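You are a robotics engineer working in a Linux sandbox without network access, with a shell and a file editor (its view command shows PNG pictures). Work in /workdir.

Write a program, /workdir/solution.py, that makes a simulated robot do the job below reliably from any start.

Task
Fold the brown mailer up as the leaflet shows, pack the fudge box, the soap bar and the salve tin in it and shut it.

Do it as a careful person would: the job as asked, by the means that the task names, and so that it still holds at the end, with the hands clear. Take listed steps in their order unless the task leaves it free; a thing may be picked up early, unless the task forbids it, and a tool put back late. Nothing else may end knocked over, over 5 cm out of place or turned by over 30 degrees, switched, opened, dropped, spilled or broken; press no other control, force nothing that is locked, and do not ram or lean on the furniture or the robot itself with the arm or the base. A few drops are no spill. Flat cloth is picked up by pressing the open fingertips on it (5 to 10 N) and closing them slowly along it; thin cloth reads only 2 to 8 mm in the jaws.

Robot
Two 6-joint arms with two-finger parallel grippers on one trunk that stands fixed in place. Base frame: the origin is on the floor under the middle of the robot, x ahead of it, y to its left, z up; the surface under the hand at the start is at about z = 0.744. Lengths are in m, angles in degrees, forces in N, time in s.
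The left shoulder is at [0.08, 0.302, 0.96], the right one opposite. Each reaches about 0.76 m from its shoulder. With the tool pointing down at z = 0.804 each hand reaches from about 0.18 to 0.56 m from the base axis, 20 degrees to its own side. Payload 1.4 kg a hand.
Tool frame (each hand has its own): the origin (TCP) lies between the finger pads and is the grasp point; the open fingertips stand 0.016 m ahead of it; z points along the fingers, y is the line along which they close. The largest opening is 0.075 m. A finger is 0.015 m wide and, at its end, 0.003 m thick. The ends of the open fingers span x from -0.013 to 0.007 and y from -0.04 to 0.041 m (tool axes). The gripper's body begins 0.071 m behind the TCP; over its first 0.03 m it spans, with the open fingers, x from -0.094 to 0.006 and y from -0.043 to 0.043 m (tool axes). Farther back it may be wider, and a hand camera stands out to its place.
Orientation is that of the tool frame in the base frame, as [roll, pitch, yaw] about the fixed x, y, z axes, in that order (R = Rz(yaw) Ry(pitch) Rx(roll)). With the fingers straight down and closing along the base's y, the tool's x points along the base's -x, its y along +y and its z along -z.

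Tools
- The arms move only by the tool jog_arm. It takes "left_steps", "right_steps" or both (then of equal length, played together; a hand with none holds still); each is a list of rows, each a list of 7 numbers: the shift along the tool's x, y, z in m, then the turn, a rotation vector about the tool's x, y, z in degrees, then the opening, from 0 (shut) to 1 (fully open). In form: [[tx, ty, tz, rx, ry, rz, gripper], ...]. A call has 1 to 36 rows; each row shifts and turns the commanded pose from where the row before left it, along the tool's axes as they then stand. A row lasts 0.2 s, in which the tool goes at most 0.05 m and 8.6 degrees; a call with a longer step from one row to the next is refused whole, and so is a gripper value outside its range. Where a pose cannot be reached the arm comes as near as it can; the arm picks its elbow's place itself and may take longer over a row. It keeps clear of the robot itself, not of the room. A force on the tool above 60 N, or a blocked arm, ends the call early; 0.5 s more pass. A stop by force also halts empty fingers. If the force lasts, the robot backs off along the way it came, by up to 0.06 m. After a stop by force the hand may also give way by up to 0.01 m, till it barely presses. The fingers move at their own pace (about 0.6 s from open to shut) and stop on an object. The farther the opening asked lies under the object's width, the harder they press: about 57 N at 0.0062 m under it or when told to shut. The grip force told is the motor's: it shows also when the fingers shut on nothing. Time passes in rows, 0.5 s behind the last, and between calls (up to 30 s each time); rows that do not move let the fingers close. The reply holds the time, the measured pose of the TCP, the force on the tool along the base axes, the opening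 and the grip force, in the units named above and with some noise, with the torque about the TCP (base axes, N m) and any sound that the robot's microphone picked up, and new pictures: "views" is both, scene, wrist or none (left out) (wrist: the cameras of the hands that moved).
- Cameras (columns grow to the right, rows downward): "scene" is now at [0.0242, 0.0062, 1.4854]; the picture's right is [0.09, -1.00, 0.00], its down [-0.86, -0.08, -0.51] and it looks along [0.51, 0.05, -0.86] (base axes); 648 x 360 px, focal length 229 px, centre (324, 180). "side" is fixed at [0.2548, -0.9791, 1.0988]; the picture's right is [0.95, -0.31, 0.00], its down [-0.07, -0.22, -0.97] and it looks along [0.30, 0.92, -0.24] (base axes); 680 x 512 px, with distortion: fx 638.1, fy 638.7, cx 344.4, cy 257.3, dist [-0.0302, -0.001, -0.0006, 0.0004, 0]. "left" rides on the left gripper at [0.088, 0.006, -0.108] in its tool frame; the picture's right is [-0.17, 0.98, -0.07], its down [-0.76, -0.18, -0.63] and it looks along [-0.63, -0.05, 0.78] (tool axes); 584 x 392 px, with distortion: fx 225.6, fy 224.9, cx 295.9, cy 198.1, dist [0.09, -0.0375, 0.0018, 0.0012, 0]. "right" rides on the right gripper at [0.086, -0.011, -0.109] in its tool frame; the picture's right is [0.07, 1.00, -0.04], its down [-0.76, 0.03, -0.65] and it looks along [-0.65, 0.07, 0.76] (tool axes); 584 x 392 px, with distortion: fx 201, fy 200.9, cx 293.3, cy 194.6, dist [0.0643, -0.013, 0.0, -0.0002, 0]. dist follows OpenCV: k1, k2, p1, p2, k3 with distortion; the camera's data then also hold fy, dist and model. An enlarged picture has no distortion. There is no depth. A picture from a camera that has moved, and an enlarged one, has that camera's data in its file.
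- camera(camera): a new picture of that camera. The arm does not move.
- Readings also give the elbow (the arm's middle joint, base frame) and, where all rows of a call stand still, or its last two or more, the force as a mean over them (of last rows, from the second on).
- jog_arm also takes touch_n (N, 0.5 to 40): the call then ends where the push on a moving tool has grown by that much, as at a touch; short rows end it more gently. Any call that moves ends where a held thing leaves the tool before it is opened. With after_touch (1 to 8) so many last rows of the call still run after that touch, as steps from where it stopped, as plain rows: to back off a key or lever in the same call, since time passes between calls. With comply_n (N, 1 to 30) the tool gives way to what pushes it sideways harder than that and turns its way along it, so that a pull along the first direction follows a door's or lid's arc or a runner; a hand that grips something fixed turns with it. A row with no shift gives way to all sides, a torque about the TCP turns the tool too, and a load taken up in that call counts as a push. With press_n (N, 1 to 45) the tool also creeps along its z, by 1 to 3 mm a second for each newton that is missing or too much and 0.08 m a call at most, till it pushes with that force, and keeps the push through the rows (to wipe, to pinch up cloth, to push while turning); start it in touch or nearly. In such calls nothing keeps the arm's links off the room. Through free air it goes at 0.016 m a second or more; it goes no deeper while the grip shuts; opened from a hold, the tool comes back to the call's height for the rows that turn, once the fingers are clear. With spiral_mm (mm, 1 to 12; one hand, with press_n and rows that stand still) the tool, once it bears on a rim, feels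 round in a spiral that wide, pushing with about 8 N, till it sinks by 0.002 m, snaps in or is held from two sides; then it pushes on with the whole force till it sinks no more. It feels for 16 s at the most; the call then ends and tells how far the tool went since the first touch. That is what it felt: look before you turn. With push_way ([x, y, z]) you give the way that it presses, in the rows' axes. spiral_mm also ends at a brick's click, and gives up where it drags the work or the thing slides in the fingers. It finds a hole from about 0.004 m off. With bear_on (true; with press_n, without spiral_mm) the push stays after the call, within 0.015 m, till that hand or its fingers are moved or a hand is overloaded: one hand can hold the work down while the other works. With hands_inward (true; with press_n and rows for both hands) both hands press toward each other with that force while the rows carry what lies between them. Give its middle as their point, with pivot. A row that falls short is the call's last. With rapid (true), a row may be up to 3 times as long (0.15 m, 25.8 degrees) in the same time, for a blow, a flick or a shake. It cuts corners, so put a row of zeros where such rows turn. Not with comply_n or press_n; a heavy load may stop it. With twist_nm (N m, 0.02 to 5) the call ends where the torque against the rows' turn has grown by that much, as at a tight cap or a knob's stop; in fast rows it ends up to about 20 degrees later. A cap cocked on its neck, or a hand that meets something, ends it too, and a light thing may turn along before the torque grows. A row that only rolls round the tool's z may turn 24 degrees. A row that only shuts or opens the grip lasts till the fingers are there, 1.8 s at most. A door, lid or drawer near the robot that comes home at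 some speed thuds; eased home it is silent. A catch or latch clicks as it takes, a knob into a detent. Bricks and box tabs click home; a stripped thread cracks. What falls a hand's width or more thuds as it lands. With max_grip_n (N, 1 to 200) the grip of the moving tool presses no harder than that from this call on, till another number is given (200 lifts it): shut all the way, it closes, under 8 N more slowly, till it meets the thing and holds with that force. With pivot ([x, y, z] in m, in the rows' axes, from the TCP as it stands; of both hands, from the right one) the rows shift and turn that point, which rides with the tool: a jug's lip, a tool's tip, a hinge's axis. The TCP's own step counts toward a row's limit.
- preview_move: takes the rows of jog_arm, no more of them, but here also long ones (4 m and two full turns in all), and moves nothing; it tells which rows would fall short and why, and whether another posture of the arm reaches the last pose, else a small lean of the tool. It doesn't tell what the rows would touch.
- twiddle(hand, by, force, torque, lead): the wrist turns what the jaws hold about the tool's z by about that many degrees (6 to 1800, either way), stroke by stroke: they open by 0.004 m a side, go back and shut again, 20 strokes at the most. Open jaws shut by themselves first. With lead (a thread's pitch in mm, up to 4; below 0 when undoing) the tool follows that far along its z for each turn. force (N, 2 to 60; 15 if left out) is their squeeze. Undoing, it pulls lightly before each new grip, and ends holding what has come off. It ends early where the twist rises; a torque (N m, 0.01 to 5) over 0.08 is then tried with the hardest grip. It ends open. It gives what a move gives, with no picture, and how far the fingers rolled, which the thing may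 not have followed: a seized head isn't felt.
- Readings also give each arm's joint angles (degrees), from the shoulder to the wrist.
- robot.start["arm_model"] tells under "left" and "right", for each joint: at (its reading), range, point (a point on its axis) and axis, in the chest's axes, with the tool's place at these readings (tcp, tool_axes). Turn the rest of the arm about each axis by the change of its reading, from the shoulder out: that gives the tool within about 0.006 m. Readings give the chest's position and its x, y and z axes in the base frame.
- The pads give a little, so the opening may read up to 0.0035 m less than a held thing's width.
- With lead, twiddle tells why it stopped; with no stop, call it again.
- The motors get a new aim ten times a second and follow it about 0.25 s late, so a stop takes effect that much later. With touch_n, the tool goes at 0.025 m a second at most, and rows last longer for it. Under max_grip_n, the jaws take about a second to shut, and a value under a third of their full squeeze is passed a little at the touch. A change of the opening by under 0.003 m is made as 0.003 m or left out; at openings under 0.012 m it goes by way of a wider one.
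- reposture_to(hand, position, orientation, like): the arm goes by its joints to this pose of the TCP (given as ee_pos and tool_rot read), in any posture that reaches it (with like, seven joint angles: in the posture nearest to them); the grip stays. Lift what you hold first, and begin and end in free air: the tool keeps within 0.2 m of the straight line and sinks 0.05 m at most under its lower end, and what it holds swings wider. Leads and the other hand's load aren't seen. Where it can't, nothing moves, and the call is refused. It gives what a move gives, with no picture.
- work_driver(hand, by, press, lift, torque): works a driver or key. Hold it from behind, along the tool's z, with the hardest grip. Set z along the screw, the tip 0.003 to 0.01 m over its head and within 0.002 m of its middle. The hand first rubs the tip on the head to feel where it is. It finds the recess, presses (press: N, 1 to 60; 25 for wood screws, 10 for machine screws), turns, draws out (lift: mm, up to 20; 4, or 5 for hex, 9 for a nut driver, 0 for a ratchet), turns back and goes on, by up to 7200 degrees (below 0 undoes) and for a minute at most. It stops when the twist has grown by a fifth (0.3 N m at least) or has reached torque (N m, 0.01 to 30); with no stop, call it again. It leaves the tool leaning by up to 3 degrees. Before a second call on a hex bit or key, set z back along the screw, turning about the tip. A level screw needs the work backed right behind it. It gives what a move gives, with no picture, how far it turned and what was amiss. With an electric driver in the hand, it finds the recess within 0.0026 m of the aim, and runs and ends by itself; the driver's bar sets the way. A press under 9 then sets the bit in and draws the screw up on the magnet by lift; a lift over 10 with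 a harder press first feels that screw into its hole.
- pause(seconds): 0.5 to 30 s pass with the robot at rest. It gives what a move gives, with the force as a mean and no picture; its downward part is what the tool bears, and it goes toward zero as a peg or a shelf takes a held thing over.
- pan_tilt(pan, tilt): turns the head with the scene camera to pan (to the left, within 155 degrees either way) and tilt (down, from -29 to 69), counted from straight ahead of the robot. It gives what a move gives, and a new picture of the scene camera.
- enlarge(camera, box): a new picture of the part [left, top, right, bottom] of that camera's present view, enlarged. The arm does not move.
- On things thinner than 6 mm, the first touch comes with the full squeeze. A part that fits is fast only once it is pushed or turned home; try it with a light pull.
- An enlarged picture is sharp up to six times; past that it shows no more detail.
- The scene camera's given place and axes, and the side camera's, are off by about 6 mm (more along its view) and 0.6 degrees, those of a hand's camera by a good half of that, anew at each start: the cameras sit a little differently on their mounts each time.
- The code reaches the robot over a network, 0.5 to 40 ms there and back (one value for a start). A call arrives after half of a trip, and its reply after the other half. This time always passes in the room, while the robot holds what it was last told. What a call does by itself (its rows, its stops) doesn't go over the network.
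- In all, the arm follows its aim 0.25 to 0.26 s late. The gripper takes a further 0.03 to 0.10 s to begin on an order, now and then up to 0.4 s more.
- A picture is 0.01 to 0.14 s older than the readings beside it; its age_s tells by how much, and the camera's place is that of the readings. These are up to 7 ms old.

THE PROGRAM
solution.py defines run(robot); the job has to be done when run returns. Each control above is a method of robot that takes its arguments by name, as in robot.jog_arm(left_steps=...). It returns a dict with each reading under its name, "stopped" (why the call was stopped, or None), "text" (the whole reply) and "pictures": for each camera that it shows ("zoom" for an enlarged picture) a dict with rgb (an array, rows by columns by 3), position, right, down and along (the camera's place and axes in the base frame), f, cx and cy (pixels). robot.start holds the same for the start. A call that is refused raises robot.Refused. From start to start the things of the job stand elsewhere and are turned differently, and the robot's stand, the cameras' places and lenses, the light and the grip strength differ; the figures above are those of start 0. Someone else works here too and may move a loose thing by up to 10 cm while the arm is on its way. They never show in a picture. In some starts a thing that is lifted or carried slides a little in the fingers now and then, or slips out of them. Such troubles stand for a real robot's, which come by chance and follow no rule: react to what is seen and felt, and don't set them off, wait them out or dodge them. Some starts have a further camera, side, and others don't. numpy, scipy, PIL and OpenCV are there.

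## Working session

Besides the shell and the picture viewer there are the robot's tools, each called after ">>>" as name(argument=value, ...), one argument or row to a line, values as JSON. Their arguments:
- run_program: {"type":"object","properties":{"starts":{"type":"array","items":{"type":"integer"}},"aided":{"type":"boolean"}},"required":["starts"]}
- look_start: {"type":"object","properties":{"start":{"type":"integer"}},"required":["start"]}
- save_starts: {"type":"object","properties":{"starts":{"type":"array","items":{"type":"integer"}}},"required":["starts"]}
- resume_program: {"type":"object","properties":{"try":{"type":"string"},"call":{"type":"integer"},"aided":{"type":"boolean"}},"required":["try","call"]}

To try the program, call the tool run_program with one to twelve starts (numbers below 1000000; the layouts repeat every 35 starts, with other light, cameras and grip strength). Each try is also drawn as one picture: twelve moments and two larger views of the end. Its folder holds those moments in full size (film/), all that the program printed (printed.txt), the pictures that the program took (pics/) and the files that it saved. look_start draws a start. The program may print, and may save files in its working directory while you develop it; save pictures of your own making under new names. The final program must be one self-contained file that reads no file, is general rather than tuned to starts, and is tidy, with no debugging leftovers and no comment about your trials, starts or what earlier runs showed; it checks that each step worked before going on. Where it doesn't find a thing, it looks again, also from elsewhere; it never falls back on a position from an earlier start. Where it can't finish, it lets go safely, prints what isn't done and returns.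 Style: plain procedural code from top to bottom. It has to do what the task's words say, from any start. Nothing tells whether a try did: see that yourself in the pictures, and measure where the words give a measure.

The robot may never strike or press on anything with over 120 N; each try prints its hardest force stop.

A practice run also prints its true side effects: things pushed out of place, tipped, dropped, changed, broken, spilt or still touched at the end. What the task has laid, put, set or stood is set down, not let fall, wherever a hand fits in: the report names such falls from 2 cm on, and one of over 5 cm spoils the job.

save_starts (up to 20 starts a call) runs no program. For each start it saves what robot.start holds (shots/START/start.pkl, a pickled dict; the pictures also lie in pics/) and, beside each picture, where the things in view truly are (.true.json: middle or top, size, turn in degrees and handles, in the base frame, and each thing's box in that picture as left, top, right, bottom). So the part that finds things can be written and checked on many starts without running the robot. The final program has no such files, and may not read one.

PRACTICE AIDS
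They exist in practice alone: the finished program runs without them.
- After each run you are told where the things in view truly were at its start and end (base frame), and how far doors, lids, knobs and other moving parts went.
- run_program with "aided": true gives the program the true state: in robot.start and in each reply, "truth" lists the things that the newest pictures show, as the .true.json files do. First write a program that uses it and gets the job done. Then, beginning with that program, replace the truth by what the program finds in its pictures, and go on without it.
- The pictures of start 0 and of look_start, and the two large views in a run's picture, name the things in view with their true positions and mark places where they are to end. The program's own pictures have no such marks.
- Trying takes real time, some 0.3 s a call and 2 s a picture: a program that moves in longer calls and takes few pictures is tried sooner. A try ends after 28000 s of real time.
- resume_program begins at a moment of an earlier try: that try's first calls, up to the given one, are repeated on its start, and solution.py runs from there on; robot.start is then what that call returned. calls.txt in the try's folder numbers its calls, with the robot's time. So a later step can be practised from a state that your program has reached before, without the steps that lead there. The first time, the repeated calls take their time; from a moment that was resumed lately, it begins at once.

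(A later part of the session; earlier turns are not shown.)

```bash
cd /workdir && wc -l src/*.py dev/*.py && cat solution.py
```

```text
  272 src/a_base.py
  284 src/b_model.py
   81 src/d_lay.py
  187 src/e_walls.py
   29 src/f_sides.py
   15 dev/cal1.py
   34 dev/cal2.py
   36 dev/cal3.py
   30 dev/cal4.py
   17 dev/cal5.py
   13 dev/cal6.py
   28 dev/cal7.py
   10 dev/d1.py
   11 dev/d2.py
   18 dev/d3.py
   12 dev/d4.py
   12 dev/d5.py
   57 dev/dry.py
  142 dev/e_walls_old.py
   53 dev/f_sides_earhold.py
   19 dev/geo.py
   88 dev/hook.py
   17 dev/kin0.py
  152 dev/lib.py
   48 dev/model.py
   14 dev/mont.py
   14 dev/s_side.py
    9 dev/t1.py
   13 dev/t2.py
    7 dev/tr.py
 1722 total
exec(open('/workdir/dev/hook.py').read())
def run(robot):
    load(robot); cheat()
    fold_front_wall(); cheat(); mark('front')
    if state['folds']['front wall']<60: return
    fold_back_wall(); cheat(); side((0,0,60),0.2); side((0,0,60),0.25,'scene'); mark('back')
```

```bash
cd /workdir && cat src/a_base.py
```

```text
"""Fold the brown mailer, pack the fudge box, the soap bar and the salve tin in it, and shut it.

Poses are 4 x 4 matrices in metres. Places on the mailer are given in millimetres in its own frame: the origin
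lies on the table under the middle of its floor, y points to the lid and z up.
"""
import cv2
import numpy as np
from scipy.optimize import least_squares
from scipy.spatial.transform import Rotation

X, Y, Z = np.eye(3)
HANDS = ('left', 'right')
SIDE = {'left': 1.0, 'right': -1.0}
OTHER = {'left': 'right', 'right': 'left'}
state = {}


# ---------------------------------------------------------------- geometry

def mm(*values):
    return np.array(values, float) / 1000


def unit(v):
    v = np.asarray(v, float)
    return v / np.linalg.norm(v, axis=-1, keepdims=True)


def sin(degrees):
    return np.sin(np.radians(degrees))


def cos(degrees):
    return np.cos(np.radians(degrees))


def wrap(degrees):
    return (degrees + 180) % 360 - 180


def heading(v):
    return np.degrees(np.arctan2(v[1], v[0]))


def turn(axis, degrees):
    return cv2.Rodrigues(unit(axis) * np.radians(degrees))[0]


def pose(place=(0, 0, 0), axes=np.eye(3)):
    T = np.eye(4)
    T[:3, :3], T[:3, 3] = axes, place
    return T


def nudge(v):
    """The pose made of a shift and a rotation vector."""
    return pose(v[:3], cv2.Rodrigues(np.array(v[3:], float))[0])


def inverse(T):
    return pose(-T[:3, :3].T @ T[:3, 3], T[:3, :3].T)


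def carry(T, points):
    return np.asarray(points, float) @ T[:3, :3].T + T[:3, 3]


def about(point, axis, degrees):
    R = turn(axis, degrees)
    return pose(point - R @ point, R)


def axes(z, x=None, y=None):
    """Axes with the given z, and x or y as near as may be to the given one."""
    z = unit(z)
    x = np.cross(y, z) if x is None else np.asarray(x, float)
    x = unit(x - z * (z @ x))
    return np.c_[x, np.cross(z, x), z]


def offset(A, B):
    """The shift and the rotation vector that lead from pose A to pose B."""
    return B[:3, 3] - A[:3, 3], Rotation.from_matrix(B[:3, :3] @ A[:3, :3].T).as_rotvec()


def between(A, B, share):
    shift, spin = offset(A, B)
    return pose(A[:3, 3] + share * shift, cv2.Rodrigues(share * spin)[0] @ A[:3, :3])


def require(condition, trouble):
    if not condition:
        raise RuntimeError(trouble)


# ---------------------------------------------------------------- the arms

LOWEST = np.array([-148, -88, 20, -88, 2, -118.0])
HIGHEST = np.array([173, 118, 175, 88, 178, 118.0])
STIFFNESS = np.array([80, 80, 80, 10, 10, 10.0])    # of the joints' servos, N m / rad
FLEX = 0.08                                         # what the links give, as a share of what the servos give
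STICTION = np.array([0.2, 0.4, 0.3, 0.27, 0.23, 0.24])
TIP = mm(-3, 0, 16)
HAND_CORNERS = mm(*[(x, s * y, z) for s in (-1, 1) for x, y, z in (
    (-10, 40, 16), (4, 40, 16), (-100, 45, -46), (-94, 48, -87), (6, 48, -57), (108, 25, -115), (80, 25, -92))])


def links(hand, q):
    """The frames of the six joints and of the tool."""
    s = SIDE[hand]
    T, frames = np.eye(4), []
    for place, axis, angle in (((0.06, 0.3 * s, 0.96), Z, -s * q[0]), ((0.02, 0, 0), Y, q[1]),
                               ((0, 0, 0.264), Y, q[2] - 90), ((0.245, 0, 0.06), Y, q[3] - 90),
                               ((0, 0, -0.074), X, s * (q[4] - 90)), ((0, 0, 0), Z, s * q[5]),
                               ((-0.044, 0, -0.1663), Y, 180)):
        T = T @ pose(place, turn(axis, angle))
        frames.append(T)
    return frames


def joint_angles(hand, T):
    """The joint angles of an ideal arm for a tool pose; a pose that is too far gives a straight elbow."""
    s = SIDE[hand]
    x, z = T[:3, 0], T[:3, 2]
    wrist = T[:3, 3] - 0.1663 * z - 0.044 * x - (0.06, 0.3 * s, 0.96)
    out = unit(wrist * (1, 1, 0))
    across = np.cross(Z, out)
    link = unit(z - across * (across @ z))
    end = wrist - 0.074 * link - 0.02 * out
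    upper, fore = 0.264, np.hypot(0.245, 0.06)
    bend = np.arccos(np.clip((end @ end - upper ** 2 - fore ** 2) / (2 * upper * fore), -1, 1))
    shoulder = np.arctan2(end @ out, end[2]) - np.arctan2(fore * np.sin(bend), upper + fore * np.cos(bend))
    elbow = bend + np.arctan2(0.06, 0.245)
    pitch = np.arctan2(link @ out, link[2]) - shoulder - elbow
    unrolled = np.cross(across, link)
    roll = -s * np.arctan2(np.cross(unrolled, x) @ z, unrolled @ x)
    return wrap(np.degrees([-s * np.arctan2(out[1], out[0]), shoulder, elbow, pitch,
                            np.pi / 2 + s * np.arcsin(across @ z), roll]))


def torques(hand, frames, point, force):
    """The joint torques that a force at a point on the hand makes."""
    s = SIDE[hand]
    spindles = [F[:3, :3] @ a for F, a in zip(frames, (-s * Z, Y, Y, Y, s * X, s * Z))]
    levers = [point - F[:3, 3] for F in frames[:6]]
    return (np.cross(levers, force) * spindles).sum(1)


def sag(hand, q):
    frames = links(hand, q)
    return FLEX * np.degrees(torques(hand, frames, carry(frames[5], mm(0, 0, -25)), -14 * Z) / STIFFNESS)


def true_pose(hand, q, arm):
    """Where the tool is when the joints read q, given the arm's calibration."""
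    return arm['base'] @ links(hand, q + arm['zeros'] + sag(hand, q))[-1]


def true_angles(hand, T):
    return joint_angles(hand, inverse(state[hand]['base']) @ T)


def leeway(hand, T):
    """The room that a tool pose leaves: degrees to the nearest joint limit, or mm to the robot's own stand."""
    q = true_angles(hand, T) - state[hand]['zeros']
    frames = links(hand, q)
    balls = np.r_[carry(frames[-1], mm((0, 0, 0), (88, 0, -108), (-44, 0, -75), (-44, 0, -166))), [frames[3][:3, 3]]]
    clear = 1000 * np.linalg.norm(np.maximum(balls[:, ::2] - (0.145, 0.825), 0), axis=1) - (35, 42, 62, 62, 35)
    return min((q - LOWEST).min(), (HIGHEST - q).min(), clear.min())


def read_pose(hand):
    reply = state['reply']
    return pose(reply[hand + '_ee_pos'], Rotation.from_euler('xyz', reply[hand + '_tool_rot'], True).as_matrix())


def tool_pose(hand):
    return true_pose(hand, joint_angles(hand, read_pose(hand)), state[hand])


def opening(hand):
    return state['reply'][hand + '_opening']


def tool_at(point, R, part=TIP):
    """The tool pose with axes R that puts a part of the hand on a point."""
    return pose(point - R @ part, R)


# ---------------------------------------------------------------- moving

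def call(name, **arguments):
    reply = getattr(state['robot'], name)(**arguments)
    if 'left_ee_pos' in reply:
        state['reply'] = reply
    return reply


def stop(T, gap=None, force=(0, 0, 0), part=TIP):
    """A point of a path: the tool pose, the opening in mm, and the force that a part of the hand exerts there."""
    return {'pose': T, 'gap': gap, 'force': np.array(force, float), 'part': part}


def next_row(hand, aim):
    """The jog row to an aim. It leads the soft joints by what their friction and the wanted force take."""
    arm = state[hand]
    q = true_angles(hand, aim['pose'])
    arm['lead'] = np.clip(arm['lead'] + 2 * (q - true_angles(hand, arm['aim']['pose'])), -STICTION, STICTION)
    frames = links(hand, q)
    load = torques(hand, frames, carry(frames[-1], aim['part']), aim['force'])
    q = q - arm['zeros'] - sag(hand, q) + arm['lead'] + (1 + FLEX) * np.degrees(load / STIFFNESS)
    order = links(hand, np.clip(q, LOWEST + 0.5, HIGHEST - 0.5))[-1]
    shift, spin = offset(np.eye(4), inverse(arm['order']) @ order)
    arm['order'], arm['aim'] = order, aim
    return [float(v) for v in (*shift, *np.degrees(spin), np.clip(aim['gap'] / 75, 0, 1))]


def move(paths, speed=0.2, spin=40, wait=0, **options):
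    """Take one or both hands through their stops, in step. Returns False if the robot ended the move early."""
    aims = {hand: [state[hand]['aim']] for hand in paths}
    for i in range(max(len(path) for path in paths.values())):
        legs = {hand: (aims[hand][-1], path[min(i, len(path) - 1)]) for hand, path in paths.items()}
        seconds = 0.2
        for a, b in legs.values():
            far, wide = np.linalg.norm(offset(a['pose'], b['pose']), axis=1)
            seconds = max(seconds, far / speed, np.degrees(wide) / spin, np.linalg.norm(b['force'] - a['force']) / 30)
        count = int(np.ceil(seconds / 0.2 - 0.05))
        for hand, (a, b) in legs.items():
            gap = a['gap'] if b['gap'] is None else b['gap']
            for u in np.arange(1, count + 1) / count:
                aims[hand].append(stop(between(a['pose'], b['pose'], u), a['gap'] + u * (gap - a['gap']),
                                       a['force'] + u * (b['force'] - a['force']),
                                       b['part'] if b['force'].any() else a['part']))
    aims = {hand: path[1:] + path[-1:] * round(wait / 0.2) for hand, path in aims.items()}
    for i in range(0, len(aims[next(iter(aims))]), 36):
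        rows = {hand + '_steps': [next_row(hand, aim) for aim in path[i:i + 36]] for hand, path in aims.items()}
        steps = np.concatenate(list(rows.values()))
        rapid = np.linalg.norm(steps[:, :3], axis=1).max() > 0.049 or np.linalg.norm(steps[:, 3:6], axis=1).max() > 8.5
        reply = call('jog_arm', **rows, **options, **({'rapid': True} if rapid else {}))
        if reply['stopped'] or 'out of reach' in reply['text']:
            for hand in paths:
                state[hand].update(order=read_pose(hand), aim=stop(tool_pose(hand), 1000 * opening(hand)))
            return False
    return True


def swing(hand, T, floor, gap=None, start=None):
    """Stops along the joints' direct way to a pose, raised where the hand would come below a height."""
    start = state[hand]['aim']['pose'] if start is None else start
    a, b = true_angles(hand, start), true_angles(hand, T)
    path = []
    for u in np.linspace(0, 1, 2 + int(np.abs(b - a).max() / 14))[1:-1]:
        P = state[hand]['base'] @ links(hand, a + u * (b - a))[-1]
        path.append(stop(pose(Z * max(0, floor - carry(P, HAND_CORNERS)[:, 2].min())) @ P, gap))
    return path + [stop(T, gap)]


def park():
    """Both arms swing out of the scene camera's view."""
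    move({hand: swing(hand, state[hand]['base'] @ links(hand, [-65, 5, 85, 75, 90, 0])[-1], 0.9, 75)
          for hand in HANDS}, speed=0.5, spin=100)


def take_over(robot):
    state.clear()
    state.update(robot=robot, reply=robot.start)
    for hand in HANDS:
        T = read_pose(hand)
        state[hand] = {'base': np.eye(4), 'zeros': np.zeros(6), 'mount': np.eye(4), 'lead': np.zeros(6),
                       'order': T, 'aim': stop(T, 1000 * opening(hand))}
        call('reposture_to', hand=hand, position=state['reply'][hand + '_ee_pos'],
             orientation=state['reply'][hand + '_tool_rot'], like=state['reply'][hand + '_joint angles'])
```

```bash
cd /workdir && cat src/b_model.py
```

```text
# ---------------------------------------------------------------- the mailer

CARD = 0.003
ACROSS = {'left': -1.0, 'right': 1.0}
ALONG = {'front': -1.0, 'back': 1.0}


def cut_panels():
    """The die-cut: for each panel its parent, a point of its crease, the way it points and its outline."""
    def both(half):
        return half + [(-x, y) for x, y in half[::-1]]

    panels = {
        'floor': (None, (0, 0), Y, both([(98.3, -59), (98.3, 59)])),
        'front wall': ('floor', (0, -59), -Y, both([(95.3, -123.6), (95.3, -59)])),
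        'back wall': ('floor', (0, 59), Y, both([(95.3, 59), (95.3, 124)])),
        'lid': ('back wall', (0, 124), Y, both([(87.3, 124), (87.3, 238.6)])),
        'tuck': ('lid', (0, 238.6), Y, both([(82.5, 238.6), (82.5, 277.6), (79.6, 286.4), (72.2, 293.8), (63.4, 296.7)])),
    }
    for side, s in ACROSS.items():
        ear = [(95.3, 62.3), (146, 62.3), (150, 66.3), (150, 106), (125, 119.5), (95.3, 121.7)]
        for name, parent, crease, outline in (
                ('front ear', 'front wall', 95.3, [(x, -y) for x, y in ear[::-1]]),
                ('back ear', 'back wall', 95.3, ear),
                ('outer wall', 'floor', 98.3, [(98.3, -60.3), (163.3, -60.3), (163.3, 60.3), (98.3, 60.3)]),
                ('wall top', side + ' outer wall', 163.3, [(163.3, -56), (170.2, -56), (170.2, 56), (163.3, 56)]),
                ('inner wall', side + ' wall top', 170.2, [(170.2, -55.7), (233, -53), (233, 53), (170.2, 55.7)]),
                ('front tab', side + ' inner wall', 233, [(233, -41.5), (236, -41.5), (236, -20.5), (233, -20.5)]),
                ('back tab', side + ' inner wall', 233, [(233, 20.5), (236, 20.5), (236, 41.5), (233, 41.5)]),
                ('wing', 'lid', 87.3, [(87.3, 126.5), (95, 128), (105, 132), (115, 139), (125, 149), (135, 162),
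                                       (143, 175), (143, 211.5), (87.3, 231.3)])):
            panels[side + ' ' + name] = (parent, (s * crease, 0), s * X, [(s * x, y) for x, y in outline][::int(s)])
    return {name: {'parent': parent, 'crease': mm(*crease, 1.5), 'axis': np.cross(way, Z),
                   'outline': mm(*[(x, y, 1.5) for x, y in outline])}
            for name, (parent, crease, way, outline) in panels.items()}


PANELS = cut_panels()


def within(name, points, margin=0.0):
    """Which points of the flat blank's plane lie in a panel."""
    corners = PANELS[name]['outline']
    outward = unit(np.cross(np.roll(corners, -1, 0) - corners, Z))
    return (points @ outward.T - (corners * outward).sum(1) < margin).all(-1)


def cut_edges():
    """Points along the cut edges of the flat blank, their outward directions and their panels."""
    points, outward, owners = [], [], []
    for name, panel in PANELS.items():
        for a, b in zip(panel['outline'], np.roll(panel['outline'], -1, 0)):
            count = int(np.linalg.norm(b - a) / 0.005)
            points += [a + (b - a) * (i + 0.5) / count for i in range(count)]
            outward += [unit(np.cross(b - a, Z))] * count
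            owners += [name] * count
    points, outward, owners = np.array(points), np.array(outward), np.array(owners)
    crease = np.any([within(name, points + 0.001 * outward) for name in PANELS], 0)
    notch = np.linalg.norm(points - mm(0, -123.6, 1.5), axis=1) < 0.012
    return points[~crease & ~notch], outward[~crease & ~notch], owners[~crease & ~notch]


EDGE_POINTS, EDGE_OUTWARD, EDGE_OWNERS = cut_edges()


def panel_poses(place, folds):
    """For each panel, the pose that carries it from the flat blank to where it is now."""
    poses = {None: place}
    for name, panel in PANELS.items():
        poses[name] = poses[panel['parent']]
        if folds.get(name):
            poses[name] = poses[name] @ about(panel['crease'], panel['axis'], folds[name])
    return poses


# ---------------------------------------------------------------- seeing

def camera_pose(picture):
    return pose(picture['position'], axes(picture['along'], x=picture['right']))


def pixels(picture, camera, points):
    seen = carry(inverse(camera), points)
    x, y = seen[..., 0] / np.maximum(seen[..., 2], 0.001), seen[..., 1] / np.maximum(seen[..., 2], 0.001)
    if picture.get('dist') is not None:
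        k1, k2, p1, p2, k3 = picture['dist']
        x, y = np.clip(x, -5, 5), np.clip(y, -5, 5)
        r = np.minimum(x * x + y * y, 3)
        x, y = x * k + 2 * p1 * x * y + p2 * (r + 2 * x * x), y * k + p1 * (r + 2 * y * y) + 2 * p2 * x * y
    return np.stack([picture['f'] * x + picture['cx'], picture.get('fy', picture['f']) * y + picture['cy']], -1)


def colours_at(picture, places):
    return cv2.remap(picture['rgb'].astype(np.float32), places.astype(np.float32), None, cv2.INTER_LINEAR)


def warmth(rgb):
    """Above 0 on the brown card, below 0 on the blue table."""
    return (rgb[..., 0] - rgb[..., 2]) / (rgb[..., 0] + rgb[..., 2] + 10)


def table_grid(cell):
    x, y = np.meshgrid(np.arange(0, 1.1, cell), np.arange(-0.9, 0.9, cell), indexing='ij')
    return np.stack([x, y, np.full(x.shape, state['table'])], -1)


def scene_picture():
    state['scene'] = call('camera', camera='scene')['pictures']['scene']
    return state['scene'], camera_pose(state['scene']) @ state['head']


def close_up(point, radius):
    """An enlarged scene picture of the ball round a point, and its camera's true pose."""
    scene = state['scene']
    camera = camera_pose(scene) @ state['head']
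    size = np.array(scene['rgb'].shape[1::-1])
    half = size * np.clip(scene['f'] * radius / carry(inverse(camera), point)[2] / size[1], 1 / 12, 1 / 2)
    middle = np.clip(pixels(scene, camera, point), half, size - half)
    box = [int(round(v)) for v in (*(middle - half), *(middle + half))]
    picture = call('enlarge', camera='scene', box=box)['pictures']['zoom']
    return picture, camera @ inverse(camera_pose(scene)) @ camera_pose(picture)


def spot_blank(picture, camera):
    """The flat blank's rough pose, by sliding its shape over a view from above; None if it isn't there."""
    grid = table_grid(0.005)
    view = np.clip(warmth(colours_at(picture, pixels(picture, camera, grid))), -0.15, 0.2)
    x, y = np.meshgrid(np.arange(-56, 57) * 0.005, np.arange(-56, 57) * 0.005, indexing='ij')
    flat = np.stack([x, y + 0.06, 0 * x], -1)
    shape = np.any([within(name, flat, 0.001) for name in PANELS], 0).astype(np.float32)
    rim = shape - 0.7 * cv2.erode(shape, np.ones((11, 11)))
    ring = cv2.dilate(shape, np.ones((11, 11))) - shape
    best, found = 0.15, None
    for yaw in range(0, 360, 3):
        stencil = cv2.warpAffine(rim / rim.sum() - ring / ring.sum(), cv2.getRotationMatrix2D((56, 56), yaw, 1), x.shape)
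        score = cv2.filter2D(view, -1, stencil, borderType=cv2.BORDER_CONSTANT)
        if score.max() > best:
            best = score.max()
            found = pose(grid[np.unravel_index(score.argmax(), score.shape)], turn(Z, yaw)) @ pose(mm(0, -60, 0))
    return found


def blank_outline(picture, camera, place, reach):
    """Points of the flat blank's outline, the way across it in the picture, and where card meets table there."""
    free = ~np.any([within(name, EDGE_POINTS + 0.008 * EDGE_OUTWARD) for name in PANELS], 0)
    points, outward = EDGE_POINTS[free], EDGE_OUTWARD[free]
    camera = inverse(place) @ camera
    points[:, 2] = np.where(((camera[:3, 3] - points) * outward).sum(1) > 0, 0, CARD)
    start = pixels(picture, camera, points)
    across = unit(pixels(picture, camera, points + 0.001 * np.cross(Z, outward)) - start + 1e-9) @ [[0, 1], [-1, 0]]
    steps = np.arange(-reach - 4, reach + 4.1, 0.5)
    rgb = colours_at(picture, start[:, None] + steps[:, None] * across[:, None])
    means = np.lib.stride_tricks.sliding_window_view(warmth(rgb), 8, 1).mean(2)
    inner, outer = means[:, :-8], means[:, 8:]
    score = np.where((inner > 0.08) & (outer < -0.04), inner - outer, 0)
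    good = (score.max(1) > 0) & (unit(points - camera[:3, 3]) @ camera[:3, 2] > cos(54))
    first = score.argmax(1)
    ramp = np.take_along_axis(rgb[..., 0] - rgb[..., 2], first[:, None] + np.arange(16), 1)
    high, low = ramp[:, :3].mean(1, keepdims=True), ramp[:, -3:].mean(1, keepdims=True)
    shift = steps[first + 3] - 0.25 + 0.5 * np.clip((ramp[:, 3:-3] - low) / np.maximum(high - low, 1), 0, 1).sum(1)
    return points[good], across[good], (start + shift[:, None] * across)[good]


def fit_outline(picture, poses, count, reaches):
    """Fit the numbers from which poses() makes the camera's and the flat blank's pose; None if they won't fit."""
    values = np.zeros(count)
    for reach in reaches:
        points, across, found = blank_outline(picture, *poses(values), reach)
        if len(points) < 50:
            return None

        def misses(v):
            camera, place = poses(v)
            return np.r_[((pixels(picture, camera, carry(place, points)) - found) * across).sum(1), 5 * v]

        fit = least_squares(misses, values, loss='soft_l1', f_scale=max(0.4, reach / 10), x_scale=0.02)
        values = fit.x
    return poses(values) if np.median(np.abs(fit.fun)) < 0.6 else None


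def locate_blank():
    """Find the flat blank with the scene camera."""
    for _ in range(3):
        rough = spot_blank(*scene_picture())
        if rough is not None:
            picture, camera = close_up(carry(rough, mm(0, 60, 0)), 0.26)
            fit = fit_outline(picture, lambda v: (camera, rough @ nudge([v[0], v[1], 0, 0, 0, v[2]])), 3, (14, 6, 3))
            if fit is not None:
                state['mailer'] = fit[1]
                return
    require(False, 'the flat mailer cannot be found')


def survey():
    """Find the blank, and from its known shape the table's height and how the scene camera truly sits."""
    state.update(table=0.744, head=np.eye(4), folds={})
    for pan in (0, 20, -20):
        state['scene'] = call('pan_tilt', pan=pan, tilt=60)['pictures']['scene']
        rough = spot_blank(state['scene'], camera_pose(state['scene']))
        if rough is None:
            continue
        picture, told = close_up(carry(rough, mm(0, 60, 0)), 0.26)
        fit = fit_outline(picture, lambda v: (told, rough @ nudge(v)), 6, (16, 8, 3, 3))
        if fit is not None:
            level = pose(fit[1][:3, 3], axes(Z, x=fit[1][:3, 0]))
            head = camera_pose(state['scene'])
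            state.update(mailer=level, table=level[2, 3], head=inverse(head) @ level @ inverse(fit[1]) @ head)
            return
    require(False, 'the flat mailer cannot be found')


# ---------------------------------------------------------------- calibrating the arms on the flat blank

def viewpoints(hand, count):
    """Tool poses that show the blank to the hand camera and differ as much as may be, in a short round."""
    random, poses = np.random.default_rng(0), []
    middle = carry(state['mailer'], mm(0, 60, 0))
    for _ in range(1500):
        pointing = (random.uniform(-0.5, 1.2), -SIDE[hand] * random.uniform(-0.5, 1.4), -1)
        spot = (random.uniform(0.3, 0.52), SIDE[hand] * random.uniform(-0.08, 0.24), 0)
        T = tool_at(spot, axes(pointing, x=(*random.normal(size=2), 0)))
        T[2, 3] += state['table'] + random.uniform(0.08, 0.14) - carry(T, HAND_CORNERS)[:, 2].min()
        lens, sight = carry(T, mm(90, 0, -110)), T[:3, :3] @ unit((-0.35, 0, 0.9))
        if min(lens[0], carry(T, mm(-44, 0, -160))[0]) > 0.24 and sight[2] < -0.55 and leeway(hand, T) > 8:
            poses.append((np.linalg.norm(lens + sight * (middle[2] - lens[2]) / sight[2] - middle), T))
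    poses = [T for _, T in sorted(poses, key=lambda entry: entry[0])[:100]]
    angles = np.array([true_angles(hand, T) * (2, 2, 2, 1, 1, 0.6) for T in poses])
    apart = np.linalg.norm(angles[:, None] - angles, axis=2)
    chosen = [int(angles[:, 5].argmin())]
    while len(chosen) < count:
        chosen.append(int(apart[chosen].min(0).argmax()))
    tour = [chosen.pop(0)]
    while chosen:
        tour.append(chosen.pop(apart[tour[-1], chosen].argmin()))
    return [poses[i] for i in tour]


def fit_arm(hand, sightings):
    """The errors of an arm's base, joint zeros and camera mount that explain where its camera was seen to be."""
    spread = np.array([0.012, 0.008, 0.008] + [0.012] * 3 + [0.1, 1, 1, 3, 2, 3] + [0.003, 0.003, 0.005] + [0.005] * 3)
    foot = pose((0.06, 0.3 * SIDE[hand], 0.96))

    def arm(v):
        v = v * spread
        return {'base': foot @ nudge(v[:6]) @ inverse(foot), 'zeros': v[6:12], 'mount': nudge(v[12:])}

    def misses(v):
        guess = arm(v)
        gaps = [offset(true_pose(hand, q, guess), camera @ inverse(mount @ guess['mount']))
                for q, mount, camera in sightings]
        return np.r_[(np.array(gaps) / [[0.0006], [0.0025]]).ravel(), v]

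    fit = least_squares(misses, least_squares(misses, np.zeros(18), ftol=1e-3).x, loss='soft_l1', f_scale=2, ftol=1e-3)
    require(np.median(np.abs(fit.fun)) < 2.5, f'the {hand} arm cannot be calibrated')
    return arm(fit.x)


def hand_camera(hand):
    """The hand camera's picture in the last reply, and that camera's true pose."""
    picture = state['reply']['pictures'][hand]
    return picture, tool_pose(hand) @ inverse(read_pose(hand)) @ camera_pose(picture) @ state[hand]['mount']


def calibrate(hand):
    """Look at the blank from many sides, and learn from that where the arm truly is."""
    for _ in range(3):
        place, sightings = state['mailer'], []
        for T in viewpoints(hand, 12):
            move({hand: swing(hand, T, state['table'] + 0.08)}, speed=0.4, spin=100, wait=0.4, views='wrist')
            picture = state['reply']['pictures'][hand]
            told = camera_pose(picture)
            fit = fit_outline(picture, lambda v: (told @ nudge(v), place), 6, (45, 30, 15, 6, 3, 3))
            if fit is not None:
                sightings.append((joint_angles(hand, read_pose(hand)), inverse(read_pose(hand)) @ told, fit[0]))
        park()
        locate_blank()
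        if len(sightings) >= 7 and np.linalg.norm(offset(place, state['mailer'])[0]) < 0.002:
            state[hand].update(fit_arm(hand, sightings))
            state[hand]['aim'] = stop(true_pose(hand, joint_angles(hand, state[hand]['order']), state[hand]), 75)
            return
    require(False, f'the {hand} arm cannot be calibrated')
```

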